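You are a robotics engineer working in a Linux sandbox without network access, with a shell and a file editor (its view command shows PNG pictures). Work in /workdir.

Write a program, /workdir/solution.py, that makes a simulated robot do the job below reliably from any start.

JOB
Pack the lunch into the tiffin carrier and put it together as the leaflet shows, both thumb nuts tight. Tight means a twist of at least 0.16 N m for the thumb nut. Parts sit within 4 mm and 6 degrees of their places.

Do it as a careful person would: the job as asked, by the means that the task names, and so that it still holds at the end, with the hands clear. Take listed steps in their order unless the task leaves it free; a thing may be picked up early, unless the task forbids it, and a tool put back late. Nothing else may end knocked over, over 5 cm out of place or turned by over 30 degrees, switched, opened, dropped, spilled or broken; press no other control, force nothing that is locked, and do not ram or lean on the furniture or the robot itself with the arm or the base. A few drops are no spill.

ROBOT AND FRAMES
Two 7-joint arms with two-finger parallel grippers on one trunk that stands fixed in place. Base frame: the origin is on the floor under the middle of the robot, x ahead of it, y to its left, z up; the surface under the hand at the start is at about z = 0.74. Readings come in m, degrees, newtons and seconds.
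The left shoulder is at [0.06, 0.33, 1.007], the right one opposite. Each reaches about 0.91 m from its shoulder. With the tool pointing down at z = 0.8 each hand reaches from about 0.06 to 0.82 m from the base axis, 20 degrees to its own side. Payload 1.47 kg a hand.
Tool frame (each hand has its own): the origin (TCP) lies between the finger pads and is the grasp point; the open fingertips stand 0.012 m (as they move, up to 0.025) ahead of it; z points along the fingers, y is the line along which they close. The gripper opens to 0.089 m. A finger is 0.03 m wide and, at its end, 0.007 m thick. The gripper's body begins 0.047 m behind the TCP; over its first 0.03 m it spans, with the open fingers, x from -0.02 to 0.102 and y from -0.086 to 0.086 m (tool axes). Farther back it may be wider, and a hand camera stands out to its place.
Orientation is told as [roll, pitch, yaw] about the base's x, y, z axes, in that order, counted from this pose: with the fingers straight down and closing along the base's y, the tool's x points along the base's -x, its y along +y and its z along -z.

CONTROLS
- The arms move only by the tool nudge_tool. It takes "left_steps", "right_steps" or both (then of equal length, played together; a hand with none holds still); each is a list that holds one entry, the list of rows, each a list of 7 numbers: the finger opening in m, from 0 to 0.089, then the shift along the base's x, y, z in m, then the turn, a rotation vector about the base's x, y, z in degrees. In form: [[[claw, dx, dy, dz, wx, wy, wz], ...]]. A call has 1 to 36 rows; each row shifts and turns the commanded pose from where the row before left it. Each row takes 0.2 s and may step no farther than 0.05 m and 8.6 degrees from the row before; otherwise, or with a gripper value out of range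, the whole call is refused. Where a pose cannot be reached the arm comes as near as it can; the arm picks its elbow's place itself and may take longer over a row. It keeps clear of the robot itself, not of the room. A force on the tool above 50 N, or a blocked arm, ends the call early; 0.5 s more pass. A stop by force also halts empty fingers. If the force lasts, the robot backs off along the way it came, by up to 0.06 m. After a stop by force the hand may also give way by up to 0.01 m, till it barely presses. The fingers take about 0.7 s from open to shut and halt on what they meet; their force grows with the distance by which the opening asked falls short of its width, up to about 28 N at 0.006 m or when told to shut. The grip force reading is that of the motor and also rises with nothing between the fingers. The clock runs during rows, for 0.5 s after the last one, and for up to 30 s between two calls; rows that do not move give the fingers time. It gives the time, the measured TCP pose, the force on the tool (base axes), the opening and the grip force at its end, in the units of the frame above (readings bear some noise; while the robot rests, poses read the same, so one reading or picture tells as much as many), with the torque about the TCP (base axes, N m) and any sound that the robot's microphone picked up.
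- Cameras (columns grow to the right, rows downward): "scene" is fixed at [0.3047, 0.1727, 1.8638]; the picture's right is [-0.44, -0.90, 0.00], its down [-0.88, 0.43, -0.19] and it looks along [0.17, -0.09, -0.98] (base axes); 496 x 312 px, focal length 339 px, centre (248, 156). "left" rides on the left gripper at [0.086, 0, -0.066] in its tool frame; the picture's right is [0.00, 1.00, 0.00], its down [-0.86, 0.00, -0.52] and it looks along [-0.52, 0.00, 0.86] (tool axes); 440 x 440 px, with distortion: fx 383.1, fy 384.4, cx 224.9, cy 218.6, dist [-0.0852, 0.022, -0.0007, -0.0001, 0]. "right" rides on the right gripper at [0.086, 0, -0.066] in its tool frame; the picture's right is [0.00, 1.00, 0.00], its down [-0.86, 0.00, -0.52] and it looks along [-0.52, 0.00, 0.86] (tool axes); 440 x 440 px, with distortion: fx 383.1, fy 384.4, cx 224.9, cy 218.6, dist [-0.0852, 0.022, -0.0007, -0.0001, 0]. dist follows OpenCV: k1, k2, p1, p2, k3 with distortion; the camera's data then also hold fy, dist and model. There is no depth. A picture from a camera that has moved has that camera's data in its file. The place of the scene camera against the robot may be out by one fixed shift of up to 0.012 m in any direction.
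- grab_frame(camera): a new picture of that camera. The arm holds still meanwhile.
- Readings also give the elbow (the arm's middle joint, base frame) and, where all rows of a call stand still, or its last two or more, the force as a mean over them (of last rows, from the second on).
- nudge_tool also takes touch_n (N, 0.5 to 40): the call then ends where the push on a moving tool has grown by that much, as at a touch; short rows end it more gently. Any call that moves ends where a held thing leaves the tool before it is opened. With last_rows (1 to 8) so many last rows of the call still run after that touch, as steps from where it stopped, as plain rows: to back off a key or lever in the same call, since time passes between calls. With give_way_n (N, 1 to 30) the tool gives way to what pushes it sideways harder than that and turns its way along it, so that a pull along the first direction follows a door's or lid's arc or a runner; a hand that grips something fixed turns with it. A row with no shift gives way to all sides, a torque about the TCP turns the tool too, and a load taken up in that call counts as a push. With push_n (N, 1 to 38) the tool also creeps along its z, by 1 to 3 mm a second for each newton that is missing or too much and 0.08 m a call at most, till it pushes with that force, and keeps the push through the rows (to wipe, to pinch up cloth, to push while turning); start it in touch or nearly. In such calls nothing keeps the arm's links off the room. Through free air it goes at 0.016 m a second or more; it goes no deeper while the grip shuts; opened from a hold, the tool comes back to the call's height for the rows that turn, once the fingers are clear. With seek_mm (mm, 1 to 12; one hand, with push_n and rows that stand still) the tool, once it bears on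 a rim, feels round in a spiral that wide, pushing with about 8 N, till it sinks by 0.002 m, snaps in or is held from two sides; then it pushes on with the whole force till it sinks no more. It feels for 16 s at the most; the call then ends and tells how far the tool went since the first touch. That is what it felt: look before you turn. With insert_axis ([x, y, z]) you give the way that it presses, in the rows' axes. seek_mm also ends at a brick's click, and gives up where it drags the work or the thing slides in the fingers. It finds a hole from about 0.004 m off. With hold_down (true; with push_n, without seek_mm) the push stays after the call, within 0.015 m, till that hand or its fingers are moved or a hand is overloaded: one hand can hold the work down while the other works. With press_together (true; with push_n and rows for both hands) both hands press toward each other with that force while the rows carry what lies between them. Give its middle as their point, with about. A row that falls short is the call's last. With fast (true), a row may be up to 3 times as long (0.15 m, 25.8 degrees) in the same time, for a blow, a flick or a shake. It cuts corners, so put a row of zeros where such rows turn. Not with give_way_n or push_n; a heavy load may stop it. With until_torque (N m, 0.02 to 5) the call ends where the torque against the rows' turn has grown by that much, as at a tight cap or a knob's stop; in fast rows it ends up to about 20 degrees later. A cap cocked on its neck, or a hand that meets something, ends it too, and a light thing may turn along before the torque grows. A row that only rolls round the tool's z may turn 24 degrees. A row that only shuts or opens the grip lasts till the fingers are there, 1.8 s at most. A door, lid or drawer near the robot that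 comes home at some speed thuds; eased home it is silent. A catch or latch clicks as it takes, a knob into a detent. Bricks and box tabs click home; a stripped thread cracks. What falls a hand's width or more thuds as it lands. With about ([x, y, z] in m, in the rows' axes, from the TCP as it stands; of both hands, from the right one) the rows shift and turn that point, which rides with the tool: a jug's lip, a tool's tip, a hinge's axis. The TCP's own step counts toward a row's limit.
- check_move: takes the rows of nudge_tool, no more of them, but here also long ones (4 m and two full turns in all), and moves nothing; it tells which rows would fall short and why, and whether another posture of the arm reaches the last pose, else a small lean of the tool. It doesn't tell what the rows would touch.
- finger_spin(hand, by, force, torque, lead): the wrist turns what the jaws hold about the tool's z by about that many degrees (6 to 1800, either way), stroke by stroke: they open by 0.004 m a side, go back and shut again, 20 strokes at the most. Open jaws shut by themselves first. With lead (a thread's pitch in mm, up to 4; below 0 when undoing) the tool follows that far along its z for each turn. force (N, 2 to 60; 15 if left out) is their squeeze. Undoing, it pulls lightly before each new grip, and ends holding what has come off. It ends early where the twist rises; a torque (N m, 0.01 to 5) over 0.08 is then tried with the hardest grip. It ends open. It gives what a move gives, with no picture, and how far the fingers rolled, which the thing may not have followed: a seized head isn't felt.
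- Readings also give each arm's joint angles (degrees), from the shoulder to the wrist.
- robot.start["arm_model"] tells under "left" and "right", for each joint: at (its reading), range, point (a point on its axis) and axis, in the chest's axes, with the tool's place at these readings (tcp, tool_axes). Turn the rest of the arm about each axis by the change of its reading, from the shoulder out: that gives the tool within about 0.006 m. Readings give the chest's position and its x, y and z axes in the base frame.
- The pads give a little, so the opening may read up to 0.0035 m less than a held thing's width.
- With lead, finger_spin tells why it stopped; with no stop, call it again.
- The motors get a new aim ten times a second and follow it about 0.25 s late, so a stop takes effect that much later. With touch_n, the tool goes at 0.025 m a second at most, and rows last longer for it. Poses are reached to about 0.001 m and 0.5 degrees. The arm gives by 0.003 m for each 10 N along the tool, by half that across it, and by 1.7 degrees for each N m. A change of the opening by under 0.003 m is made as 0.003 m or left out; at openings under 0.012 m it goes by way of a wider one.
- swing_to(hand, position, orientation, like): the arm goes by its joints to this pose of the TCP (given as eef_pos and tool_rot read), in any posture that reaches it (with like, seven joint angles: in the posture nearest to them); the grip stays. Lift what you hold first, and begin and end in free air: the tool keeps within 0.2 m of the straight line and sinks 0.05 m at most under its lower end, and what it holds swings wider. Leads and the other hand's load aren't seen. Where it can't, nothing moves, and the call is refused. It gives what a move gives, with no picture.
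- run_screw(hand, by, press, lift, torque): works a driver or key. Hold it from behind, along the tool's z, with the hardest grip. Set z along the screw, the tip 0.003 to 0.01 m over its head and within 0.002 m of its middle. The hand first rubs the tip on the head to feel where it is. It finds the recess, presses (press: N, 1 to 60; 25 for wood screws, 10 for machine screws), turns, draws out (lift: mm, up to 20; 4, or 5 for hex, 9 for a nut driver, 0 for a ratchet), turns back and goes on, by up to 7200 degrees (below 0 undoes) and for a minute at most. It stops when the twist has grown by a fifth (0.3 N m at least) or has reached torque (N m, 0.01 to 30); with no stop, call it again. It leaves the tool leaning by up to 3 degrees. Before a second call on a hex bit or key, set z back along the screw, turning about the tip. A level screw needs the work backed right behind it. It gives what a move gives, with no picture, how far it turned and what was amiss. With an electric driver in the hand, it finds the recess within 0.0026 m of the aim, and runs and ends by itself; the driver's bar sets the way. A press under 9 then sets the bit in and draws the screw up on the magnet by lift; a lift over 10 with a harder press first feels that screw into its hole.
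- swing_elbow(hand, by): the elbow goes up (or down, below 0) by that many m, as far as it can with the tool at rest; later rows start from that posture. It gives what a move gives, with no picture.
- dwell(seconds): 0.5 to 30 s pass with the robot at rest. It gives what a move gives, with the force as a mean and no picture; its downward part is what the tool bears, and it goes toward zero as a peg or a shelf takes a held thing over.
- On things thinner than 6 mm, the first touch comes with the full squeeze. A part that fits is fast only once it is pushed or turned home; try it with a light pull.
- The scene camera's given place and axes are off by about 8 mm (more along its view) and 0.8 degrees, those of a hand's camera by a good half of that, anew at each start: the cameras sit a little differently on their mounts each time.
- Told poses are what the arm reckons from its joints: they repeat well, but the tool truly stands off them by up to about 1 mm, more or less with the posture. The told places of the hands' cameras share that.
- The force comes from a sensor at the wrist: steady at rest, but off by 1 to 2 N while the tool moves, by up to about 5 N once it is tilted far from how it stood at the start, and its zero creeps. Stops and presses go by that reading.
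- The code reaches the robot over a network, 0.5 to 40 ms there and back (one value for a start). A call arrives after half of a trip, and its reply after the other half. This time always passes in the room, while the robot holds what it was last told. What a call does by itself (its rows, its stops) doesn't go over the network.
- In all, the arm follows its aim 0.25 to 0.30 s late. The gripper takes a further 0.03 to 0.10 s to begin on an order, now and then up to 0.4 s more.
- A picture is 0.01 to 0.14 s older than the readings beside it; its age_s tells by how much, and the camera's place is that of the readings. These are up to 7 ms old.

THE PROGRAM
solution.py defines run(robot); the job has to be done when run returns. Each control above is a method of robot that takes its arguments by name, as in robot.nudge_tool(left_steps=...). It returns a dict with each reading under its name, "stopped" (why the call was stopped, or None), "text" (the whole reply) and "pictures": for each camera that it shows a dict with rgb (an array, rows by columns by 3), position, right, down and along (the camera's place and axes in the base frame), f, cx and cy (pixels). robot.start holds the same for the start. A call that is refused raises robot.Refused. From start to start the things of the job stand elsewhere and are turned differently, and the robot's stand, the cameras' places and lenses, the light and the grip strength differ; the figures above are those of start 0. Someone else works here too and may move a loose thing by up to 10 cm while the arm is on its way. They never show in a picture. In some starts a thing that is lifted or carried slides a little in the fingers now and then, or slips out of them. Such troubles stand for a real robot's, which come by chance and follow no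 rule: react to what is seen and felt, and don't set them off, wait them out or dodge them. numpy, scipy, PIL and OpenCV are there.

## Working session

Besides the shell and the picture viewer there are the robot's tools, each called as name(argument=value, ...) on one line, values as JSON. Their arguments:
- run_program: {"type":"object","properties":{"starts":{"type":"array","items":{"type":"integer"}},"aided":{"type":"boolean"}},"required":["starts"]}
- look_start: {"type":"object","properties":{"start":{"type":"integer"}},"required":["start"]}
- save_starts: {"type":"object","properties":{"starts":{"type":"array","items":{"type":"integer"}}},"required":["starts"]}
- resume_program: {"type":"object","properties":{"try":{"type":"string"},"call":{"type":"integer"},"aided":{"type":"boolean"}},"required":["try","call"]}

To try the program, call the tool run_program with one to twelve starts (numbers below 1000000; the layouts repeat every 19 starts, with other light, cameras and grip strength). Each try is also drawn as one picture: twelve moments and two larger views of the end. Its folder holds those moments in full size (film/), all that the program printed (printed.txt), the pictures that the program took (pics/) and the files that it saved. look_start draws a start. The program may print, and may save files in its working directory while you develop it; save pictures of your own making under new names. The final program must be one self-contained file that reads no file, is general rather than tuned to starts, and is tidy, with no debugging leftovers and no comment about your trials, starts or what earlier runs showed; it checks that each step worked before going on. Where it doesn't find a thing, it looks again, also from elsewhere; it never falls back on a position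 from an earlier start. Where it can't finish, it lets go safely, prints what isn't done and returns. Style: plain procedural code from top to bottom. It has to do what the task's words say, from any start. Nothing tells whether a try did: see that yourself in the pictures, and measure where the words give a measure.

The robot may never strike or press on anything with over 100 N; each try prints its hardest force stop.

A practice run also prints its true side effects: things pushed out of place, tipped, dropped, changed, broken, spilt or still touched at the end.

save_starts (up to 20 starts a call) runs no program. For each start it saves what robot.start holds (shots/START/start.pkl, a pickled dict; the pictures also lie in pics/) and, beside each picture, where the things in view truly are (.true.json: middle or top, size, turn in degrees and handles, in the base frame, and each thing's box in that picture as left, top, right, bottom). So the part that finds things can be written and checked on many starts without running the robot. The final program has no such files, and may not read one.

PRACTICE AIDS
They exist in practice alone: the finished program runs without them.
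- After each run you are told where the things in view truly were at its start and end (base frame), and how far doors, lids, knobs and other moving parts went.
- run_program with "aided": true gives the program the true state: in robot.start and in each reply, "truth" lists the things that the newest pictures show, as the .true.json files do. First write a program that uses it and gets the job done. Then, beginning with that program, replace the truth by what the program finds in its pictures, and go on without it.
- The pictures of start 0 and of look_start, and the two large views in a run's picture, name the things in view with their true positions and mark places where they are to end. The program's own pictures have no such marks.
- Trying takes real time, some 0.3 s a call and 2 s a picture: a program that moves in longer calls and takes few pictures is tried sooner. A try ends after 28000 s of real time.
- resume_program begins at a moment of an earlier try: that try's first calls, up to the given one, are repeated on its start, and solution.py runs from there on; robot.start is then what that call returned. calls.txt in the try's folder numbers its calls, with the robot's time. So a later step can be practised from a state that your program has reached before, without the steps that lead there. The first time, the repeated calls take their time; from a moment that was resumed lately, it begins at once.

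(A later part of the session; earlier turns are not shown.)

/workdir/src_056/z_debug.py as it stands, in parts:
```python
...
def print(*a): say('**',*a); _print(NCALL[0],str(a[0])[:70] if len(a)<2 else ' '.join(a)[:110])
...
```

```bash
cd /workdir && sed -n 1,470p solution.py
```

```text
"""Packs the lunch into the tiffin carrier and assembles it in the order of the leaflet.

Poses are 4x4 matrices in the base frame. A part's own frame has its origin in the middle of its
underside, z up and x along the line of the rods (for food: along the direction that the jaws do not close in).
"""
import itertools

import cv2
import numpy as np
from scipy.optimize import minimize
from scipy.signal import fftconvolve
from scipy.spatial import ConvexHull
from scipy.spatial.transform import Rotation

HANDS = ("left", "right")
SIDE = {"left": 1, "right": -1}
ACROSS = {"left": 0.17, "right": 0.28}  # how far a hand may cross to the side of the other one, which is parked there
SHOULDER = {hand: np.array([0.06, 0.33 * SIDE[hand], 1.007]) for hand in HANDS}
TABLE = 0.74
BOARD_THICKNESS = 0.01
TRAVEL_HEIGHT = 1.0
IDLE_OPENING = 0.089
CAMERA = np.array([0.086, 0.0, -0.066])
SIGHT = np.array([-0.42, 0.0, 0.907])
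ROD_OFFSET = 0.077
ROD_TOP = 0.1965
UP = np.array([0.0, 0.0, 1.0])
SEATS = {  # the parts in the leaflet's order, with the height of each one's underside over that of the frame
    "green tier": 0.005, "parcel 1": 0.012, "parcel 2": 0.012, "yellow tier": 0.053, "red pot": 0.06, "blue pot": 0.06,
    "pink tier": 0.101, "noodles": 0.108, "lid": 0.147, "handle": 0.143, "nut 1": 0.183, "nut 2": 0.183}

STATE = {"opening": {}, "mount": {hand: np.zeros(8) for hand in HANDS}, "gains": {hand: np.ones(3) for hand in HANDS},
         "hold": None, "packed": {}, "brought": {}, "thwarted": [], "surveys": 0,
         "boards": [], "wall": -0.475, "fixtures": np.zeros((0, 3))}
PLACES = {}


class Setback(Exception):
    """A step did not work; the caller may try it again."""


class Refusal(Setback):
    """The robot did not take an order."""


# ---------------------------------------------------------------- geometry

def shift(x=0.0, y=0.0, z=0.0):
    pose = np.eye(4)
    pose[:3, 3] = x, y, z
    return pose


def turn(x=0.0, y=0.0, z=0.0):
    """Pose turned by a rotation vector in degrees."""
    pose = np.eye(4)
    pose[:3, :3] = cv2.Rodrigues(np.radians([x, y, z]))[0]
    return pose


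def varied(pose, change):
    return pose @ shift(*change[:3]) @ turn(*change[3:])


def tool(point, heading, lean=0.0):
    """Tool pose with the camera on the side `heading`; `lean` points the fingers to that side."""
    return shift(*point) @ turn(z=heading) @ turn(x=180) @ turn(y=lean)


def apply(pose, points):
    return points @ pose[:3, :3].T + pose[:3, 3]


def inverse(pose):
    return np.linalg.inv(pose)


def heading_of(vector):
    return np.degrees(np.arctan2(vector[1], vector[0]))


def tilt_of(pose):
    return np.degrees(np.arccos(np.clip(pose[2, 2], -1, 1)))


def fallen(pose):
    return tilt_of(pose) > 45


def rotation_between(start, end):
    return Rotation.from_matrix(end[:3, :3] @ start[:3, :3].T).as_rotvec(degrees=True)


def length(vector):
    return np.linalg.norm(vector, axis=-1)


def ring(radius, z, count=24, x=0.0):
    angle = np.arange(count) * 2 * np.pi / count
    return np.c_[x + radius * np.cos(angle), radius * np.sin(angle), np.full(count, z)]


def corners(box):
    return np.array(list(itertools.product(*np.reshape(box, (3, 2)))))


def rectangle(size, z=0.0):
    return np.array([(x * size[0] / 2, y * size[1] / 2, z) for x, y in ((1, 1), (1, -1), (-1, -1), (-1, 1))])


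# ---------------------------------------------------------------- shapes

def stacked(*layers):
    return np.vstack(layers)


def both_ends(points):
    return np.vstack([points + (ROD_OFFSET, 0, 0), points - (ROD_OFFSET, 0, 0)])


SHAPES = {
    "frame": stacked(ring(0.061, 0.0, 48), both_ends(ring(0.01, 0.005, 8)),
                     *[both_ends(ring(0.003, z, 4)) for z in np.linspace(0.01, ROD_TOP, 24)]),
    "tier": stacked(*[ring(0.062, z, 64) for z in (0.0, 0.018, 0.035, 0.052)], both_ends(ring(0.009, 0.041, 8))),
    "parcel": stacked(*[corners([-0.019, 0.019, -0.026, 0.026, 0, 0.028]) * (a, b, 1) for a in (0, 1) for b in (0, 0.5, 1)]),
    "pot": stacked(ring(0.02, 0.0), ring(0.021, 0.023), ring(0.021, 0.031)),
    "noodles": stacked(*[ring(0.0265, z) * (1.66, 1, 1) for z in (0.0, 0.015, 0.03)]),
    "lid": stacked(ring(0.057, 0.0), ring(0.0622, 0.009, 48), ring(0.04, 0.014), ring(0.0104, 0.029, 8)),
    "handle": stacked(*[both_ends(ring(0.009, z, 8)) for z in (0.0, 0.02, 0.04)],
                      *[corners([x, x, -0.007, 0.007, 0.036, 0.076 if abs(x) < 0.04 else 0.04]) for x in 0.0094 * np.arange(-7, 8)]),
    "nut": stacked(ring(0.008, 0.0, 16), ring(0.012, 0.0041), ring(0.012, 0.014)),
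}
DIVIDER = np.linspace((0, -0.058, 0.025), (0, 0.058, 0.025), 30)


def kind_of(name):
    return next(word for word in name.split() if word in SHAPES)


def sort_of(name):
    return name.rstrip(" 12")


def middle(name, pose):
    return apply(pose, SHAPES[kind_of(name)][:, 2].max() / 2 * UP)


def cloud_of(name):
    return apply(PLACES[name], SHAPES[kind_of(name)])


def top_part():
    """The uppermost round part of the carrier as it stands."""
    return ["frame", *[name for name in STATE["packed"] if kind_of(name) in ("tier", "lid")]][-1]


def fingertip(opening):
    """How far the fingertips stand ahead of the TCP."""
    return 0.025 - 0.013 * (opening / 0.089) ** 3.1


def finger_boxes(opening):
    tip, inner = fingertip(opening), opening / 2
    layers = [(0.015, 0.007, tip - 0.010, tip), (0.015, 0.014, tip - 0.036, tip - 0.010),
              (0.015, 0.03, tip - 0.06, tip - 0.036), (0.01, 0.05, -0.1, tip - 0.06)]
    return [[-x, x, *sorted((side * inner, side * (inner + y))), back, front] for x, y, back, front in layers for side in (1, -1)]


def gripper_boxes(opening):
    """Boxes (x from, x to, y from, y to, z from, z to) round fingers, body, camera, its strut and the wrist."""
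    return np.array(finger_boxes(opening) + [
        [-0.025, 0.025, -0.052, 0.052, -0.08, -0.045], [-0.056, 0.038, -0.052, 0.052, -0.15, -0.078],
        [0.073, 0.109, -0.013, 0.013, -0.095, -0.059], [0.037, 0.085, -0.006, 0.006, -0.125, -0.085],
        [-0.04, 0.04, -0.04, 0.04, -0.18, -0.15], [-0.05, 0.05, -0.05, 0.05, -0.3, -0.18]])


# ---------------------------------------------------------------- room to move in

def board_corners():
    return np.vstack([apply(pose, rectangle(size)) for pose, size in STATE["boards"]])[:, :2]


def table_height(points, margin=0.0):
    """Height of the table or board at each point, with the boards grown by a margin."""
    height = np.full(len(points), TABLE)
    for pose, size in STATE["boards"]:
        local = apply(inverse(pose), points)[:, :2]
        height[(np.abs(local) < size / 2 + margin).all(axis=1)] = TABLE + BOARD_THICKNESS
    return height


def ground_height(points, margin=0.0):
    """Height of what bears a thing at each point: the table, a board or the carrier's top."""
    height = table_height(points, margin)
    if STATE["packed"]:
        top = PLACES[top_part()]
        height[length(points[:, :2] - top[:2, 3]) < 0.062] = top[2, 3] + (0.013 if top_part() == "lid" else 0.007)
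    return height


def obstacles(*ignored):
    divider = [apply(PLACES[top_part()], DIVIDER)] if top_part() in ("green tier", "yellow tier") else []
    return np.vstack([cloud_of(name) for name in PLACES if name not in ignored] + divider + [STATE["fixtures"]])


def over_carrier(point):
    return bool(STATE["packed"]) and length(point[:2] - PLACES["frame"][:2, 3]) < 0.06


def in_carrier(name):
    return over_carrier(middle(name, PLACES[name]))


def clearance(pose, opening, cloud):
    """Distance from the gripper to the nearest point of a cloud, 0.03 at the most."""
    local = apply(inverse(pose), cloud)
    local = local[(np.abs(local[:, :2]) < 0.14).all(axis=1) & (local[:, 2] < 0.055)][:, None]
    boxes = gripper_boxes(opening)
    return length(np.maximum(np.maximum(boxes[:, ::2] - local, local - boxes[:, 1::2]), 0)).min(initial=0.03)


def posture(hand, pose):
    """Joint angles with the arm in an upright plane, and the distance from shoulder to wrist."""
    upper, fore = 0.2977, 0.3512
    z = pose[:3, 2]
    flange = pose[:3, 3] - 0.247 * z - SHOULDER[hand]
    azimuth = np.arctan2(flange[1], flange[0])
    outward = np.array([np.cos(azimuth), np.sin(azimuth), 0])
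    across = np.cross([-outward[1], outward[0], 0], z)
    across = -across / length(across)
    wrist = flange - 0.076 * across
    span = length(wrist)
    bend = np.arccos(np.clip((span ** 2 - upper ** 2 - fore ** 2) / (2 * upper * fore), -1, 1))
    shoulder = np.arctan2(wrist @ outward, wrist[2]) - np.arctan2(fore * np.sin(bend), upper + fore * np.cos(bend)) - np.radians(10.16)
    elbow = bend + np.radians(22.93)
    pitch = np.arctan2(z @ outward, z[2]) % (2 * np.pi) - shoulder - elbow
    roll = np.arctan2(np.cross(across, pose[:3, 0]) @ z, across @ pose[:3, 0])
    return np.degrees([-SIDE[hand] * azimuth, shoulder, 0, elbow, 0, pitch, -SIDE[hand] * roll]), span


def elbow_clear(hand, joints):
    """True if the elbow, which stands out behind the shoulder, keeps off the wall."""
    out = -0.295 * np.sin(np.radians(joints[1])) * np.sin(np.radians(joints[0]))
    return out < (min(0.15, -0.455 - STATE["wall"]) if hand == "right" else 0.15)


def reachable(hand, pose):
    """True if the arm gets there neither stretched nor folded, clear of the other arm and with its elbow off the wall."""
    if (SIDE[hand] * apply(pose, np.array([(0, 0, 0), (0.05, 0, -0.07), (0, 0, -0.25)]))[:, 1]).min() < -ACROSS[hand]:
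        return False
    joints, span = posture(hand, pose)
    if hand == "right" and joints[5] < 5 and (turn(z=-joints[0]) @ pose)[1, 2] > 0.05:  # a straight wrist then swings the elbow out
        return False
    return 0.25 < span < 0.638 and joints[1] > -55 and elbow_clear(hand, joints) and joints[3] < 172 and abs(joints[6]) < 160


# ---------------------------------------------------------------- moving

def command(name, **arguments):
    robot = STATE["robot"]
    try:
        STATE["reading"] = getattr(robot, name)(**arguments)
    except robot.Refused as refusal:
        raise Refusal(f"{name} was refused: {refusal}")
    stopped = STATE["reading"]["stopped"]
    if STATE["hold"] and "left the tool" in str(stopped):
        lost, STATE["hold"] = STATE["hold"]["name"], None
        raise Setback(f"the {lost} slipped out of the fingers")
    return stopped


def tool_pose(hand):
    reading = STATE["reading"]
    pose = shift(*reading[hand + "_eef_pos"])
    pose[:3, :3] = Rotation.from_euler("xyz", reading[hand + "_tool_rot"], degrees=True).as_matrix()
    return pose @ turn(y=180)


def gap(hand):
    return STATE["reading"][hand + "_finger_gap"]


def play(hand, steps, **options):
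    """Runs steps (shift and turn) with the hand's present opening; tells why they stopped, if they did."""
    rows = [[float(value) for value in (STATE["opening"][hand], *step)] for step in steps]
    for first in range(0, len(rows), 36):
        stopped = command("nudge_tool", **{hand + "_steps": [rows[first:first + 36]]}, **options)
        if stopped:
            return stopped
    return None


def set_opening(hand, opening):
    STATE["opening"][hand] = opening
    play(hand, [np.zeros(6)] * 2)


def move(hand, goal, step=0.035, **options):
    """Straight move that ends at rest."""
    now = tool_pose(hand)
    change = np.r_[goal[:3, 3] - now[:3, 3], rotation_between(now, goal)]
    count = int(max(1, np.ceil(length(change[:3]) / step), np.ceil(length(change[3:]) / 7)))
    return play(hand, [change / count] * count + [np.zeros(6)], **options)


def settle(hand, goal):
    """Moves to a pose as exactly as the arm can."""
    for _ in range(4):
        if move(hand, goal, step=0.02):
            raise Setback(f"the {hand} hand met something")
        play(hand, [np.zeros(6)])
        if length(tool_pose(hand)[:3, 3] - goal[:3, 3]) < 0.0004 and length(rotation_between(tool_pose(hand), goal)) < 0.25:
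            return


def swing_straight(hand, goal):
    angles = Rotation.from_matrix((goal @ turn(y=180))[:3, :3]).as_euler("xyz", degrees=True)
    try:
        stopped = command("swing_to", hand=hand, position=goal[:3, 3].tolist(), orientation=angles.tolist(),
                          like=posture(hand, goal)[0].tolist())
    except Refusal:
        stopped = move(hand, goal)
    if length(tool_pose(hand)[:3, 3] - goal[:3, 3]) > 0.01:
        raise Setback(f"the {hand} arm did not arrive: {stopped}")


def swing(hand, goal):
    """Goes to a pose by the joints; stretches out on the way where the elbow would else graze the wall."""
    way = np.linspace(STATE["reading"][hand + "_joint angles"], posture(hand, goal)[0], 9)
    if not all(elbow_clear(hand, joints) for joints in way[1:-1]):
        outer, inner = sorted((tool_pose(hand), goal), key=lambda pose: -SIDE[hand] * pose[1, 3])
        x, y = (inner - outer)[:2, 3]
        halfway = above(hand, shift(max(x, 0.0) + 0.12, y / 2) @ outer, inner[2, 3])
        if reachable(hand, halfway):
            swing_straight(hand, halfway)
    swing_straight(hand, goal)


def above(hand, pose, height):
    """The pose raised to a height, and moved toward the shoulder or away from it if the arm needs that."""
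    raised = shift(z=max(0.0, height - pose[2, 3])) @ pose
    outward = (raised[:3, 3] - SHOULDER[hand]) * (1, 1, 0)
    options = (shift(*(way * outward / length(outward))) @ raised for way in sorted(np.arange(-30, 31) * 0.005, key=abs))
    return next((option for option in options if reachable(hand, option)), raised)


def rise(hand, height=TRAVEL_HEIGHT):
    for level in (tool_pose(hand)[2, 3] + 0.04, tool_pose(hand)[2, 3] + 0.12, height):
        if tool_pose(hand)[2, 3] < height - 0.005:
            move(hand, above(hand, tool_pose(hand), min(level, height)))


def park_pose(hand):
    return tool((0.36, 0.5, 1.08), 30) if hand == "left" else tool((0.33, max(STATE["wall"] + 0.125, -0.43), 1.12), 0)


def park(hand):
    if length(tool_pose(hand)[:3, 3] - park_pose(hand)[:3, 3]) > 0.015:
        rise(hand)
        swing(hand, park_pose(hand))


def other(hand):
    return HANDS[hand == "left"]


def travel(hand, goal, height=TRAVEL_HEIGHT):
    """Goes up, across over everything on the table, and down to the goal."""
    park(other(hand))
    rise(hand, height)
    if STATE["hold"] and STATE["hold"]["name"] == "frame":  # held by one rod, it would roll between the fingers in a quick swing
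        move(hand, above(hand, goal, height), step=0.005)
    else:
        swing(hand, above(hand, goal, height))
    if goal[2, 3] < height and move(hand, goal):
        raise Setback(f"the {hand} hand met something on its way down")


def view_poses(hand, target, count, distances=(), leans=(0, 15, 30, 45), first=0):
    """Reachable tool poses that show the target unhidden from well spread directions."""
    cloud = obstacles()
    screens = cloud[length(cloud - target) > 0.03] - target
    options = []
    for heading, lean in itertools.product(range(first, first + 360, 20), leans):
        pose = tool((0, 0, 0), heading, lean)
        ray, eye = pose[:3, :3] @ SIGHT, pose[:3, :3] @ CAMERA
        lowest = max(0.16, (TRAVEL_HEIGHT + 0.001 + eye[2] - target[2]) / -ray[2])
        hidden = ((screens @ ray < 0) & (length(np.cross(screens, ray)) < 0.012)).sum() > 2
        for distance in distances or (lowest,):
            pose = tool(target - ray * distance - eye, heading, lean)
            inside = SIDE[hand] * (pose[1, 3] - 0.25 * pose[1, 2]) < max(SIDE[hand] * target[1] + 0.03, 0.33)
            if inside and reachable(hand, pose) and clearance(pose, IDLE_OPENING, cloud) > 0.025:
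                joints = posture(hand, pose)[0]
                effort = lean / 200 + abs(joints[6]) / 900 + hidden
                options.append((pose, np.r_[ray, 0.2 * pose[:3, 0], 4 * distance * bool(distances)], effort, joints[6]))
    if len(options) < count:
        raise Setback(f"the {hand} camera cannot be brought to see {target.round(2)}")
    pairs = itertools.combinations(options, 2)
    chosen = list(max(pairs, key=lambda pair: min(0.7, length(pair[0][1] - pair[1][1])) - pair[0][2] - pair[1][2]))
    while len(chosen) < count:
        options = [option for option in options if all(option is not c for c in chosen)]
        chosen.append(max(options, key=lambda option: min(length(option[1] - c[1]) for c in chosen) - option[2]))
    chosen.sort(key=lambda option: option[3] * (1 if STATE["reading"][hand + "_joint angles"][6] < 0 else -1))
    return [option[0] for option in chosen]


# ---------------------------------------------------------------- pictures

def camera_pose(view):
    """The told camera pose, put right by the measured mount (shift, turn) and the lean of the real tool."""
    mount = STATE["mount"][view["hand"]]
    pivot = shift(*view["tool"][:3, 3]) @ turn(z=heading_of(view["tool"][:3, 3] - SHOULDER[view["hand"]]))
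    return pivot @ turn(*mount[6:]) @ inverse(pivot) @ varied(view["told"], mount[:6])


def project(view, points):
    local = apply(inverse(view["camera"]), points)
    flat = local[:, :2] / np.maximum(local[:, 2:], 1e-3)
    square = np.minimum((flat ** 2).sum(axis=1, keepdims=True), 2.0)
    k1, k2, p1, p2, k3 = view["distortion"]
    bent = flat * (1 + square * (k1 + square * (k2 + square * k3)) + 2 * flat @ [[p2], [p1]]) + square * (p2, p1)
    return bent * view["focal"] + view["centre"]


def point_seen(view, pixel, z):
    """The point at height z that a pixel shows."""
    matrix = np.array([[view["focal"][0], 0, view["centre"][0]], [0, view["focal"][1], view["centre"][1]], [0, 0, 1]])
    flat = cv2.undistortPoints(np.reshape(pixel, (1, 1, 2)).astype(float), matrix, view["distortion"]).ravel()
    camera = view["camera"]
    ray = camera[:3, :3] @ (*flat, 1)
    return camera[:3, 3] + ray * (z - camera[2, 3]) / min(ray[2], -1e-3)


def sample(image, pixels):
    pixels = pixels.astype(np.float32)
    return cv2.remap(image, pixels[..., 0], pixels[..., 1], cv2.INTER_LINEAR)


def outline_mask(view, points):
    mask = np.zeros(view["rgb"].shape[:2], np.uint8)
    return cv2.fillConvexPoly(mask, cv2.convexHull(np.clip(project(view, points), -3000, 3000).round().astype(np.int32)), 1)


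def aimed(view):
    """Sets a view's camera pose and the mask of what the fingers leave free."""
    view["camera"] = camera_pose(view)
    fingers = sum(outline_mask(view, apply(view["tool"], corners(box))) for box in finger_boxes(view["opening"])[:6])
    view["free"] = cv2.erode((fingers == 0).astype(np.uint8), np.ones((7, 7)), borderValue=0)
    return view


def make_view(hand, shot, pose, opening):
    told = shift(*shot["position"])
    told[:3, :3] = Rotation.from_matrix(np.transpose([shot["right"], shot["down"], shot["along"]])).as_matrix()
    view = {"hand": hand, "told": told, "tool": pose, "opening": opening, "rgb": shot["rgb"], "distortion": np.array(shot["dist"], float),
            "focal": np.array([shot["f"], shot["fy"]]), "centre": np.array([shot["cx"], shot["cy"]]),
            "image": cv2.GaussianBlur(shot["rgb"].astype(np.float32), (0, 0), 0.7)}
    return aimed(view)


def take_picture(hand):
    play(hand, [np.zeros(6)])
    return make_view(hand, STATE["robot"].grab_frame(camera=hand)["pictures"][hand], tool_pose(hand), gap(hand))


# ---------------------------------------------------------------- fitting parts to edges

def edge_rows(points, tangents, face_a, face_b, tube=0.0, dark=False):
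    """Edge samples: point, tangent, normals of the two faces that meet there, radius of a round bar, darkness."""
    sides = [(points, sign * tangents, face_a, face_b) for sign in ((1, -1) if tube else (1,))]
```

```bash
cd /workdir && cat > unused.py <<'E'
import ast,re,collections
src=open('solution.py').read()
t=ast.parse(src)
names=collections.Counter()
for n in ast.walk(t):
    if isinstance(n,ast.Name) and isinstance(n.ctx,ast.Load): names[n.id]+=1
for n in t.body:
    ds=[]
    if isinstance(n,(ast.FunctionDef,ast.ClassDef)): ds=[n.name]
    elif isinstance(n,ast.Assign):
        for tg in n.targets:
            ds+= [x.id for x in ast.walk(tg) if isinstance(x,ast.Name)]
    elif isinstance(n,(ast.Import,ast.ImportFrom)):
        ds=[(a.asname or a.name).split('.')[0] for a in n.names]
    for d in ds:
        if names[d]==0: print('unused top',d)
for f in ast.walk(t):
    if isinstance(f,ast.FunctionDef):
        loads={x.id for x in ast.walk(f) if isinstance(x,ast.Name) and isinstance(x.ctx,ast.Load)}
        stores={x.id for x in ast.walk(f) if isinstance(x,ast.Name) and isinstance(x.ctx,ast.Store)}|{a.arg for a in f.args.args}
        u=[s for s in stores-loads if not s.startswith('_')]
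        if u: print(f.name,f.lineno,u)
print(max(len(l) for l in src.splitlines()))
print([l.strip() for l in src.splitlines() if re.search(r'\bopen\(|truth|pickle|imwrite|print\(',l)])
E
python unused.py
```

```text
153
['print(f"No near view: {setback}.")', 'print(f"No view of the {name} at its place: {setback}.")', 'print(f"Setback: {setback}.")', 'print("The carrier is packed and both nuts are tight.")', 'print(f"Not done ({setback}):", ", ".join([name for name in SEATS if name not in STATE["packed"]] + ["tightening the nuts"]))', 'print(f"The hands are not parked: {setback}.")']
```

```bash
cd /workdir && sed -n 1106,1630p solution.py
```

```text
# ---------------------------------------------------------------- looking round

SURVEY = {  # places of the camera over the table: x, y, heading, lean
    "left": ((0.55, 0.5, 19, 10), (0.55, 0.31, -2, 10), (0.55, 0.12, -23, 10), (0.72, 0.12, -18, 26), (0.72, 0.31, -2, 26), (0.72, 0.5, 14, 26)),
    "right": ((0.58, 0.02, 34, 5), (0.58, -0.15, 19, 5), (0.52, -0.24, 90, 5), (0.56, -0.3, 3, 10),
              (0.72, -0.3, 3, 26), (0.72, -0.13, 17, 26), (0.72, 0.04, 29, 26))}
SEARCH_ORDER = ("green tier", "pink tier", "yellow tier", "lid", "frame", "handle", "noodles",
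                "parcel 1", "parcel 2", "blue pot", "red pot", "nut 1", "nut 2")


def pictures_from(hand, poses):
    views = []
    for pose in poses:
        travel(hand, pose)
        views.append(take_picture(hand))
    return views


def survey():
    """Pictures of the whole table, from a little elsewhere each time."""
    offset = 0.015 * ((STATE["surveys"] + 1) % 3 - 1)
    STATE["surveys"] += 1
    return [view for hand in HANDS for view in pictures_from(
        hand, [tool((x + offset, y + offset, 1.17), heading, lean) @ shift(*-CAMERA) for x, y, heading, lean in SURVEY[hand]])]


def calibrate(hand, views):
    """Measures how a hand's camera sits, on a tier or the lid that stands level and handy."""
    grid, options = ground_grid(*TABLE_AREA), []
    for name in ("green tier", "yellow tier", "pink tier", "lid"):
        for x, y, likeness in likely_spots(name, views, grid, TABLE + 0.005)[:3]:
            inner, outer = (ground_height(np.array([[x, y, 0]]), margin)[0] for margin in (-0.02, 0.075))
            awkward = abs(length(SHOULDER[hand][:2] - (x, y)) - 0.48) + 0.3 * (inner != outer) + (SIDE[hand] * y < 0)
            if likeness > (0.55 if name == "lid" else 0.85):
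                options.append((awkward - 2 * min(likeness, 0.9), name, x, y, inner))
    for _, name, *spot in sorted(options)[:3]:
        pose, edges = shift(*spot), EDGES["lid"] if name == "lid" else RIM
        poses = view_poses(hand, apply(pose, edges[:, :3].mean(axis=0)), 8, (0.18, 0.36), (-10, 5, 20, 35, 45))
        close = pictures_from(hand, poses)
        showing = [view for view in views if len(visible_edges(view, pose, edges)[0]) > 0.7 * len(edges)]
        if fit_mount(hand, close + showing, pose, edges) > 0.55:
            return
        STATE["mount"][hand] = np.zeros(8)
    raise Setback(f"the {hand} camera could not be measured")


def look_closer(name, views):
    """Takes near views of the spots that look most like a part, and of the carrier; tells whether it was found at one."""
    spots = [spot for spot in likely_spots(name, views, ground_grid(*TABLE_AREA), TABLE + 0.005) if vacant(spot, name)][:3]
    for x, y, _ in spots + [PLACES["frame"][:3, 3] for _ in range(bool(STATE["packed"]))]:
        hand, spot = HANDS[int(y < 0.05)], footing(name, x, y)
        try:
            if locate(name, pictures_from(hand, view_poses(hand, spot + 0.02 * UP, 3)), area_round(spot, 0.08), spot[2]):
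                return True
        except Setback as setback:
            print(f"No near view: {setback}.")
    return False


def find_loose_parts(views):
    """Finds afresh all that is not packed; a part may also have dropped onto the carrier."""
    loose = [name for name in SEARCH_ORDER if name not in STATE["packed"] and (name != "frame" or not STATE["packed"])]
    last_seen = {name: PLACES.pop(name) for name in loose if name in PLACES}
    for name in loose:
        if not locate(name, views, TABLE_AREA) and STATE["packed"]:
            centre = PLACES["frame"][:3, 3]
            locate(name, views, area_round(centre, 0.09), footing(name, *centre[:2])[2])
    for name in loose:
        if name not in PLACES and not look_closer(name, views) and name in last_seen:
            PLACES[name] = last_seen[name]


def explore():
    views = survey()
    for hand in HANDS:
        balance_colours(hand, [view for view in views if view["hand"] == hand])
    map_table(views)
    for x, y, _ in likely_spots("frame", views, ground_grid(*TABLE_AREA), TABLE + 0.005)[:1]:
        STATE["fixtures"] = stacked(STATE["fixtures"], *[ring(ROD_OFFSET, z, 24, x) + (0, y, TABLE) for z in np.linspace(0, ROD_TOP, 12)])
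    for hand in HANDS:
        if not STATE["mount"][hand].any():
            calibrate(hand, [view for view in views if view["hand"] == hand])
    views = [aimed(view) for view in views]
    map_table(views)
    find_loose_parts(views)
    missing = [name for name in SEARCH_ORDER if name not in PLACES]
    if missing:
        raise Setback("not found: " + ", ".join(missing))


def look_at(hand, name):
    """Finds a loose part from close by; returns the views."""
    centre = middle(name, PLACES[name])
    views = pictures_from(hand, view_poses(hand, centre, 3 if name == "frame" else 2))
    if not locate(name, views, area_round(centre, 0.14), footing(name, *centre[:2])[2]):
        showing = prepared(name, views, centre)
        pose = fit_part(name, showing, PLACES[name], FREE)
        if match(name, showing, pose) < 0.5:
            raise Setback(f"the {name} is not where it was")
        PLACES[name] = pose
    return views


def place_carrier(pose):
    PLACES["frame"] = pose
    PLACES.update({name: pose @ seat for name, seat in STATE["packed"].items()})


def find_carrier(views, area):
    """Finds the carrier where it was, else in an area by its uppermost part; if that is covered, the rods have to do."""
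    def fitted(start):
        for edges, doubt in ((edges_of("frame", start), 0.0), (carrier_edges((), 0.155), 0.16)):
            pose = fit_edges(views, start, edges, LEVEL, (12, 8, 6, 4, 3, 2.5))
            yield edge_score(views, pose, edges, 2.0) - doubt, pose @ turn(z=180 * (pose[:3, 0] @ PLACES["frame"][:3, 0] < 0))
    fits, level = list(fitted(PLACES["frame"])), PLACES["frame"][2, 3]
    if fits[0][0] < 0.8:
        mark = "handle" if "handle" in STATE["packed"] else top_part()
        for x, y, _ in likely_spots(mark, views, ground_grid(*area), level + SEATS.get(mark, 0.005))[:2]:
            fits += fitted(best_heading("frame", views, np.array([x, y, table_height(np.array([[x, y, 0]]))[0]])))
    score, pose = max(fits, key=lambda fit: fit[0])
    if score > 0.54:
        place_carrier(pose)
    return score > 0.54


def measure_carrier(hand):
    """Measures where the rods stand, as this hand sees them; returns the views."""
    for _ in range(3):
        before = PLACES["frame"][:3, 3]
        views = pictures_from(hand, view_poses(hand, before + 0.15 * UP, 3, (0.23,), (-10, 0, 10)))
        if not find_carrier(views, area_round(before, 0.15)):
            break
        if length(PLACES["frame"][:3, 3] - before) < 0.03:
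            place_carrier(fit_edges(views, PLACES["frame"], carrier_edges((), 0.11), LEVEL / 3, (3, 2.5, 2)))
            return views
    raise Setback("the carrier is not where it was")


# ---------------------------------------------------------------- taking and putting down

def wall_spot(angle, heading):
    return 0.0595 * np.cos(np.radians(angle)), 0.0595 * np.sin(np.radians(angle)), 0.045, heading


GRIPS = {  # spots held (x, y, z, heading; the part's axes), how far behind them the TCP stands, width, squeeze
    "frame": (((ROD_OFFSET, 0, 0.1845, 90), (ROD_OFFSET, 0, 0.1845, -90)), 0.0, 0.006, 0.006),
    "tier": ((wall_spot(63, -27), wall_spot(-63, 27)), 0.014, 0.006, 0.006),
    "parcel": (((0, 0, 0.016, 0),), 0.016, 0.052, 0.003), "noodles": (((0, 0, 0.015, 0),), 0.014, 0.053, 0.001),
    "pot": (((0, 0, 0.025, 0),), 0.0155, 0.042, 0.003), "lid": (((0, 0, 0.023, 0),), 0.015, 0.021, 0.021),
    "handle": (((0, 0, 0.0683, 0),), 0.014, 0.0155, 0.0155), "nut": (((0, 0, 0.009, 0),), 0.02, 0.024, 0.024)}
SLANTS = {  # leans and rolls of the tool with which a part can go straight into the carrier
    "noodles": ((8, 0),), "handle": ((0, 0), (0, 12), (0, -12), (0, 24), (0, -24))}
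PLAY = {  # how a held part may shift and turn, in the tool's axes
    "tier": (0.0007, 0.0005, 0.002, 0.7, 1.5, 1.5), "handle": (0.0005, 0.0005, 0.002, 1, 1, 0.5),
    "lid": (0.001, 0.0005, 0.002, 1, 2, 0), "nut": (0.0007, 0.0005, 0.0006, 0.7, 1.5, 0)}
TIPPING_LEAN = 45
HANGING_LENGTH = 0.163  # of a tier under the ear by which it is held
LAYING_ARC = np.radians(np.linspace(80, 36, 8))  # how steep the line from the table to that ear is while the tier is laid over
SOFT_GRIP = 1.5  # N
FOOD = (*SOFT, "pot")


def wide_enough(name, width):
    return min(IDLE_OPENING, width + (0.007 if in_carrier(name) else 0.012 if kind_of(name) == "nut" else 0.018))


def grasp_at(name, base, spot, lean, roll=0):
    kind = kind_of(name)
    return base @ tool(spot[:3], spot[3], lean) @ turn(x=roll) @ shift(np.clip(lean / 30, -1, 1) * 0.006 * (kind == "nut"), 0, -GRIPS[kind][1])


def closing_lines(name):
    """The directions in which the jaws can shut on a fallen part, each with the part's width there."""
    pose, size = PLACES[name], np.ptp(SHAPES[kind_of(name)], axis=0)
    if kind_of(name) not in ROUND:
        return zip(pose[:3, :3].T, size)
    sides = np.cross([UP] if tilt_of(pose) < 135 else ring(1, 0, 12)[:6], pose[:3, 2])
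    return [(side / length(side), size[0]) for side in sides] + [(pose[:3, 2], size[2])]


def fallen_grasps(name):
    """Ways to hold a part that has fallen over: leaning, to tip it up, or from above, to turn it to a handier heading."""
    pose = PLACES[name]
    for (line, width), sign, lean in itertools.product(closing_lines(name), (1, -1), (TIPPING_LEAN, 0, 15, -15, -30)):
        slope = np.degrees(np.arcsin(np.clip(sign * line[2], -1, 1)))
        base = shift(*middle(name, pose)) @ turn(z=heading_of(sign * line) + 90) @ turn(x=-slope)
        tipping = lean == TIPPING_LEAN
        if abs(slope) < 40 and (not tipping or abs(slope) < 20 and (base[:3, 0] @ pose[:3, 2] < -0.5 or tilt_of(pose) > 135)):
            cost = (not tipping) * (1 + abs(lean) / 150) + abs(slope) / 60 + 0.3 * abs(line @ pose[:3, 2])
            yield pose, grasp_at(name, base, (0, 0, 0, 0), lean), width, "tip" if tipping else "turn", cost


def fallen_handle_grasps(name):
    """The handle is tipped up held across its posts; to bring it where that can be done, its bars or a sleeve serve too."""
    pose = PLACES[name]
    foot = heading_of(-pose[:3, 2])
    yield pose, tool(apply(pose, 0.063 * UP) + 0.0166 * UP, foot, TIPPING_LEAN), 0.0748, "tip", 0.0
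    spots = ((0, 0.06, 0, 0.0748), (0, 0.056, 90, 0.04), (ROD_OFFSET, 0.017, 0, 0.018), (-ROD_OFFSET, 0.017, 0, 0.018))
    for (x, z, heading, width), angle, lean in itertools.product(spots, (0, 180), (0, 15, -15)):
        hold = tool(apply(pose, np.array([x, 0, z])), foot + heading + angle, lean) @ shift(z=0.005 - abs(lean) / 4000 - fingertip(width))
        yield pose, hold, width, "turn", 1 + 5 * abs(x) + abs(lean) / 50


def ear_grip(slant, heading):
    """A grip across a tier's ear; the fingers point at the tier's middle, or with a slant of 90 the way that it is open."""
    return shift(ROD_OFFSET, 0, 0.039) @ turn(y=90 + slant) @ tool((-0.005, 0, 0.017), heading)


def fallen_tier_grasps(name):
    """Held across an ear, a tier swings down between the fingers and hangs there."""
    for angle, slant, heading in itertools.product((0, 180), range(90, -1, -15), (0, 180)):
        part = PLACES[name] @ turn(z=angle)
        hold = part @ ear_grip(slant, heading)
        if tilt_of(hold) > 115:
            yield part, hold, 0.0175, "hang", (180 - tilt_of(hold)) / 100 - part[2, 0]


def grasps(name):
    """Ways to hold a part as it stands: its pose (turned where it is symmetric), the tool's, the width, the use and a cost."""
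    kind = kind_of(name)
    spots, _, width, _ = GRIPS[kind]
    for angle, spot in itertools.product(range(0, 360, 15 if kind in ROUND else 180), spots):
        part = PLACES[name] @ turn(z=angle)
        for lean, roll in SLANTS.get(kind, ((0, 0),)):
            yield part, grasp_at(name, part, spot, lean, roll), width, "fit", abs(roll) / 60
        for lean in (15, -15, 30, -30):
            yield part, grasp_at(name, part, spot, lean), width, "move", 0.3 + abs(lean) / 100
        for lean in (0, 15, -15, 30, -30) * (kind == "parcel"):
            yield part, grasp_at(name, part, (*spot[:3], 90), lean), 0.038, "move", 0.4 + abs(lean) / 100


def cramped_grasps(name, plain):
    """Grasps for a part that lies amiss in a tier or close to the wall: off its middle or aslant."""
    rolls, lifts = ((0,), (0, 0.004)) if kind_of(name) in ROUND and not fallen(PLACES[name]) else ((0, 6, -6, 12, -12), (0, 0.004, 0.008))
    for (part, pose, width, use, cost), aside, roll, higher in itertools.product(plain, (0, 0.006, -0.006, 0.01, -0.01), rolls, lifts):
        cramped = shift(z=higher) @ pose @ shift(z=0.015) @ turn(x=roll) @ shift(aside, 0, -0.015)
        yield part, cramped, width, "move" if use == "fit" else use, cost + 30 * abs(aside) + abs(roll) / 40 + 60 * higher


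def sinking(pose, opening):
    """How far the fingertips would reach under the height that they have to keep over the ground."""
    tips = np.vstack([apply(pose, corners(box)) for width in (opening, opening - 0.012) for box in finger_boxes(max(width, 0))[:2]])
    tips = np.vstack(np.linspace(tips, tips.reshape(-1, 2, 4, 3)[:, ::-1].reshape(-1, 3), 9))
    return (ground_height(tips, 0.003) + 0.0015 - tips[:, 2]).max()


def approach(hand, pose):
    """The way down to a pose: from travel height, by a place to look from, and along the fingers at last."""
    near = pose @ shift(z=-0.03)
    hover = above(hand, near, near[2, 3] + 0.055)
    return [above(hand, hover, TRAVEL_HEIGHT), hover, near, pose]


def effort(hand, pose, opening, cloud, least_room=0.004):
    """What it costs to go to a pose; infinite if the arm cannot or the gripper would touch something."""
    if not (reachable(hand, pose) and clearance(pose, opening, cloud) > least_room and reachable(hand, pose @ shift(z=-0.03))):
        return np.inf
    way = approach(hand, pose)
    room = min(clearance(start + share * (end - start), opening, cloud) for start, end in zip(way, way[1:]) for share in (0.33, 0.67, 1))
    joints, span = posture(hand, pose)
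    if room < least_room or not reachable(hand, way[0]):
        return np.inf
    failures = sum(length((tried - pose)[:3, 3]) < 0.04 and length(rotation_between(tried, pose)) < 25 for tried in STATE["thwarted"])
    strain = abs(joints[6]) / 900 + max(0, -joints[5]) / 200 + 3 * max(0, span - 0.58) + 2 * length((way[0] - pose)[:2, 3])
    return 30 * max(0, 0.016 - room) + 300 * max(0, 0.004 - room) + strain + failures / 2


def holds(name, hands):
    """The feasible ways to take a part, cheapest first."""
    cloud, on_rods, options = obstacles(name), kind_of(name) not in FOOD and in_carrier(name), []
    cramped = kind_of(name) in FOOD and in_carrier(name) or kind_of(name) in SMALL and cloud_of(name)[:, 1].min() < STATE["wall"] + 0.015
    after_fall = {"handle": fallen_handle_grasps, "tier": fallen_tier_grasps}.get(kind_of(name), fallen_grasps)
    plain = after_fall(name) if fallen(PLACES[name]) else grasps(name)
    for part, pose, width, use, cost in cramped_grasps(name, plain) if cramped else plain:
        opening = wide_enough(name, width)
        lift = max(0.0, sinking(pose, opening))
        pose = shift(z=lift) @ pose
        for hand in hands if lift < 0.0045 else ():
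            if on_rods and not reachable(hand, shift(z=max(0.0, TRAVEL_HEIGHT - pose[2, 3])) @ pose):
                continue
            options.append({"name": name, "hand": hand, "part": part, "grip": inverse(part) @ pose, "width": width, "use": use,
                            "cost": cost + 60 * lift + effort(hand, pose, opening, cloud, 0.0005 if cramped else 0.004)})
    return sorted([option for option in options if option["cost"] < np.inf], key=lambda option: option["cost"])


def grip_force(hand):
    """The grip force; a light one as the mean of several readings."""
    forces = [STATE["reading"][hand + "_grip_force"]]
    for _ in range(3 * (forces[0] < 2.5)):
        play(hand, [np.zeros(6)])
        forces.append(STATE["reading"][hand + "_grip_force"])
    return np.mean(forces[-3:])


def check_hold(hold):
    hand = hold["hand"]
    if grip_force(hand) < 0.5 or not -0.005 - 0.003 * (kind_of(hold["name"]) in SOFT) < gap(hand) - hold["width"] < 0.003:
        raise Setback(f"the fingers do not hold the {hold['name']} as they should")


def bears(hand):
    """Tries a light grip by lifting a little: on the table, food that lies askew feels firmer than it is held."""
    start = tool_pose(hand)
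    if grip_force(hand) < SOFT_GRIP:
        return False
    move(hand, shift(z=0.004) @ start, step=0.001)
    firm = grip_force(hand) > SOFT_GRIP
    if not firm:
        settle(hand, start)
    return firm


def shut_on(hold):
    """Shuts the fingers on a part; on soft food a little farther each time, until the grip is just firm."""
    hand, kind = hold["hand"], kind_of(hold["name"])
    opening = max(0.0, hold["width"] - GRIPS[kind][3])
    set_opening(hand, hold["width"] + 0.003)
    set_opening(hand, opening)
    for _ in range(4 * (kind in SOFT)):
        if bears(hand):
            break
        opening -= 0.001
        set_opening(hand, opening + 0.006)
        set_opening(hand, opening)
    check_hold(hold)


def carry_height(hold):
    """Height of the TCP at which the held part passes over the rods, or the frame over all the rest."""
    under = (hold["part"] @ hold["grip"])[2, 3] - apply(hold["part"], SHAPES[kind_of(hold["name"])])[:, 2].min()
    if hold["use"] == "hang":
        under = HANGING_LENGTH + 0.017
    return max(TRAVEL_HEIGHT, under + (0.84 if hold["name"] == "frame" else PLACES["frame"][2, 3] + ROD_TOP + 0.012))


def reach_for(name, hand, pose, step):
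    """Goes to a pose at a part; the shorter the step, the lighter the touch that stops it."""
    if move(hand, pose, step=step, touch_n=1.5 + 900 * step):
        STATE["thwarted"].append(pose)
        raise Setback(f"the fingers met something at the {name}")


def still_there(name, views):
    pose = fit_part(name, views, PLACES[name], FREE / 4, (8, 6, 4, 3)) if views else PLACES[name]
    return not views or match(name, views, pose) > 0.25 and length(middle(name, pose) - middle(name, PLACES[name])) < 0.006


def way_out(name):
    """The shortest level shift that brings a part out from under its neighbours without pushing them."""
    own, cloud = cloud_of(name), obstacles(name)
    cloud = cloud[(cloud[:, 2] > own[:, 2].min() + 0.004) & (distance_to(cloud, own) < 0.12)]
    sides, low = ConvexHull(own[:, :2]).equations, cloud[:, 2] < own[:, 2].max()

    def overlap(points, way):
        return -((points[:, :2] - way[:2]) @ sides[:, :2].T + sides[:, 2]).max(axis=1).min(initial=1.0)
    if in_carrier(name) or tilt_of(PLACES[name]) > 10 or overlap(cloud, np.zeros(3)) < -0.001:
        return np.zeros(3)
    allowed = max(0.0, overlap(cloud[low], np.zeros(3))) + 0.001
    ways = (way for distance in np.arange(1, 20) * 0.006 for way in ring(distance, 0.003, 36) if overlap(cloud, way) < -0.005)
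    return next((way for way in ways if all(overlap(cloud[low], step) < allowed for step in np.linspace(0, way, 12))), np.zeros(3))


def lift(hold):
    """Lifts a part; from near the table's front edge aslant, so that it would not drop to the floor."""
    hand, shape, cloud = hold["hand"], SHAPES[kind_of(hold["name"])], obstacles(hold["name"])
    start = shift(z=0.035) @ tool_pose(hand)
    for inward in np.arange(board_corners()[:, 0].min() + 0.11 - start[0, 3], 0.02, -0.02) if kind_of(hold["name"]) in SMALL else ():
        way = np.linspace(start, shift(inward, 0, carry_height(hold) - start[2, 3]) @ start, 16)
        room = min(min(clearance(pose, gap(hand), cloud), length(apply(pose @ inverse(hold["grip"]), shape)[:, None] - cloud).min()) for pose in way[1:])
        if room > 0.015 and all(reachable(hand, pose) for pose in way):
            move(hand, way[0])
            move(hand, way[-1])
            break
    rise(hand, carry_height(hold))


def take(hold, views):
    """Takes a part, with two more looks on the way down; gives up, and tells so, if the part has moved."""
    name, hand, centre = hold["name"], hold["hand"], middle(hold["name"], hold["part"])
    spread = (LEVEL if tilt_of(hold["part"]) < 0.1 else FREE) / 3
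    travel(hand, approach(hand, hold["part"] @ hold["grip"])[1])
    views = prepared(name, views + [take_picture(hand)], centre)
    pose = fit_part(name, views, hold["part"], spread, (6, 4, 3, 2.5))
    if match(name, views[-1:], pose) < 0.3:
        return False
    hold["part"] = PLACES[name] = pose
    *_, near, grasp = approach(hand, pose @ hold["grip"])
    set_opening(hand, wide_enough(name, hold["width"]))
    reach_for(name, hand, near, 0.005)
    if not still_there(name, prepared(name, [take_picture(hand)], centre)):
        return False
    reach_for(name, hand, grasp, 0.001 if kind_of(name) in SOFT else 0.003)
    settle(hand, grasp)
    hold["grip"] = inverse(pose) @ tool_pose(hand)
    shut_on(hold)
    STATE["hold"] = hold
    way = HANGING_LENGTH * UP if hold["use"] == "hang" else way_out(name)
    for step in (way * UP, way) if way.any() else ():
        move(hand, shift(*step) @ grasp, step=0.008)
    lift(hold)
    check_hold(hold)
    return True


def measure_hold(hold):
    """Sees how the part sits in the fingers now, since it may slide there; returns the view."""
    kind = kind_of(hold["name"])
    check_hold(hold)
    view = take_picture(hold["hand"])
    if kind in HELD_EDGES and not fallen(hold["part"]):
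        start, edges, axes = view["tool"] @ inverse(hold["grip"]), HELD_EDGES[kind], shift(z=GRIPS[kind][0][0][2])
        axes[:3, :3] = hold["grip"][:3, :3]
        fits = [(fit_edges([view], shift(z=-drop) @ start, edges, np.array(PLAY[kind]), (14, 9, 6, 4, 3), axes), drop) for drop in (0, 0.004, 0.008)]
        score, pose = max(((edge_score([view], pose, edges, 1.0) - 8 * drop, pose) for pose, drop in fits), key=lambda fit: fit[0])
        if score > 0.4:
            hold["grip"] = inverse(pose) @ view["tool"]
    return view


def let_go(hold, goal):
    """Opens the fingers a little and draws them off the part."""
    hand = hold["hand"]
    PLACES[hold["name"]] = goal
    set_opening(hand, hold["width"] + (0.006 if kind_of(hold["name"]) in ("parcel", "pot") else 0.011))
    play(hand, [np.zeros(6)] * 2)
    STATE["hold"] = None
    move(hand, tool_pose(hand) @ shift(z=-0.03), step=0.01)
    rise(hand)
    set_opening(hand, IDLE_OPENING)


def lower(hand, distance, force=2.5):
    """Goes down until a touch; returns the distance that was left."""
    end = shift(z=-distance) @ tool_pose(hand)
    for left, step in ((0.008, 0.004), (0.0, 0.001)):
        drop = tool_pose(hand)[2, 3] - end[2, 3] - left
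        count = int(np.ceil(drop / step))
        if count > 0 and play(hand, [np.r_[0, 0, -drop / count, 0, 0, 0]] * count + [np.zeros(6)], touch_n=force):
            break
    return tool_pose(hand)[2, 3] - end[2, 3]


def landing(hold, goal):
    """The tool's poses from where a part touches the ground to where it is let go; a hanging tier is laid over in an arc."""
    if hold["use"] != "hang":
        return [goal @ hold["grip"]]
    end = goal @ ear_grip(-18, 180 * (hold["grip"][1, 1] > 0))
    arc = apply(turn(z=heading_of(goal[:3, 0])), HANGING_LENGTH * np.c_[np.cos(LAYING_ARC), 0 * LAYING_ARC, np.sin(LAYING_ARC)])
    return [shift(*point) @ end for point in arc - arc[-1]]


def put_down(hold, goal):
    hand = hold["hand"]
    travel(hand, approach(hand, landing(hold, goal)[0])[1], carry_height(hold))
    measure_hold(hold)
    first, *rest = landing(hold, goal)
    settle(hand, shift(z=0.025) @ first)
    lower(hand, 0.05 if rest else 0.025 if kind_of(hold["name"]) in SOFT else 0.029)
    higher = tool_pose(hand)[2, 3] - first[2, 3]
    if higher > 0.016:
        raise Setback(f"the {hold['name']} came down on something")
    for index, pose in enumerate(rest, 1):
        move(hand, shift(z=higher * (1 - (index / len(rest)) ** 3)) @ pose, step=0.006)
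    STATE["brought"].pop(hold["name"], None)
    let_go(hold, goal)


def level_spots(radius):
    """Spots on the boards, between them and on to the wall where a thing of some radius stands level."""
    outline = board_corners()
    at_wall = [(x, STATE["wall"]) for x, _ in outline[np.argsort(outline[:, 1])[:2]]]
    hull = cv2.convexHull(np.vstack([outline, at_wall]).astype(np.float32))
    grid = ground_grid(*TABLE_AREA)[::8, ::8].reshape(-1, 2)
    spots = np.array([(x, y, 0) for x, y in grid.tolist() if cv2.pointPolygonTest(hull, (x, y), True) > radius])
    spots[:, 2] = ground_height(spots, radius)
    return spots[spots[:, 2] == ground_height(spots, -radius)]


def distance_to(spots, cloud):
    return length(spots[:, None, :2] - cloud[:, :2]).min(axis=1)


def rest_attitude(hold):
    """How a held part is to be set down: level; a fallen one with its foot along x, and tipped up if it is held for that."""
    part = hold["part"]
    if hold["use"] in ("fit", "move"):
        return np.eye(4)
    if hold["use"] == "hang":
        return turn(y=-25)
    if hold["name"] == "handle":
        return turn(z=-90) @ turn(x=92 * (hold["use"] == "turn"))
    line = (part @ hold["grip"])[:3, 1]
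    part = turn(x=np.degrees(np.arcsin(line[2]))) @ turn(z=-90 - heading_of(line)) @ part
    if kind_of(hold["name"]) == "parcel" and hold["use"] == "turn":
        x, _, z = max(part[:3, :3].T, key=lambda axis: abs(axis[2]))
        part = turn(y=-np.degrees(np.arctan(x / z))) @ part
    attitude = turn(z=-heading_of(-part[:3, 2] if tilt_of(part) < 135 else (part @ hold["grip"])[:3, 0])) @ part
    tipping = min(tilt_of(part), TIPPING_LEAN + 30)  # any farther, and the camera would meet the table
    return turn(y=tipping * (hold["use"] == "tip")) @ attitude


def free_rests(hold, keep_clear):
    """Poses in which to set a held part down with room round it, the handiest first."""
    name, hand = hold["name"], hold["hand"]
    radius = length(SHAPES[kind_of(name)][:, :2]).max()
    cloud, spots = obstacles(name), level_spots(min(radius, 0.04) + 0.012)
    room = np.minimum(distance_to(spots, cloud) - radius, distance_to(spots, keep_clear) - max(0.13, radius + 0.09))
    reach = {side: length((spots - SHOULDER[side])[:, :2]) for side in HANDS}
    cost = 8 * np.maximum(0, 0.06 - room) + np.abs(reach[hand] - 0.52) + np.maximum(0, reach[other(hand)] - 0.66) / 2
    attitude, opening, offered = rest_attitude(hold), hold["width"] + 0.012, []
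    for spot in spots[room > 0.012][np.argsort(cost[room > 0.012])]:
        if any(length(spot - earlier) < spacing for earlier, spacing in offered):
            continue
        options = []
        for angle in SIDE[hand] * np.array([25, 40, 60]) if hold["use"] == "turn" else range(0, 360, 30):
            goal = resting(name, spot, turn(z=heading_of(spot - SHOULDER[hand]) + angle) @ attitude)
            goal = shift(z=max(0.0, sinking(landing(hold, goal)[-1], opening))) @ goal
            wobbly = name == "handle" and np.ptp(ground_height(apply(goal, SHAPES[name] * 1.1))) > 0
            options.append((np.inf if wobbly else max(effort(hand, pose, opening, cloud) for pose in landing(hold, goal)[::7]), angle, goal))
        feasible = min(options)[0] < np.inf
        offered.append((spot, 0.045 if feasible else 0.025))
        if feasible:
            yield min(options)[2]
```

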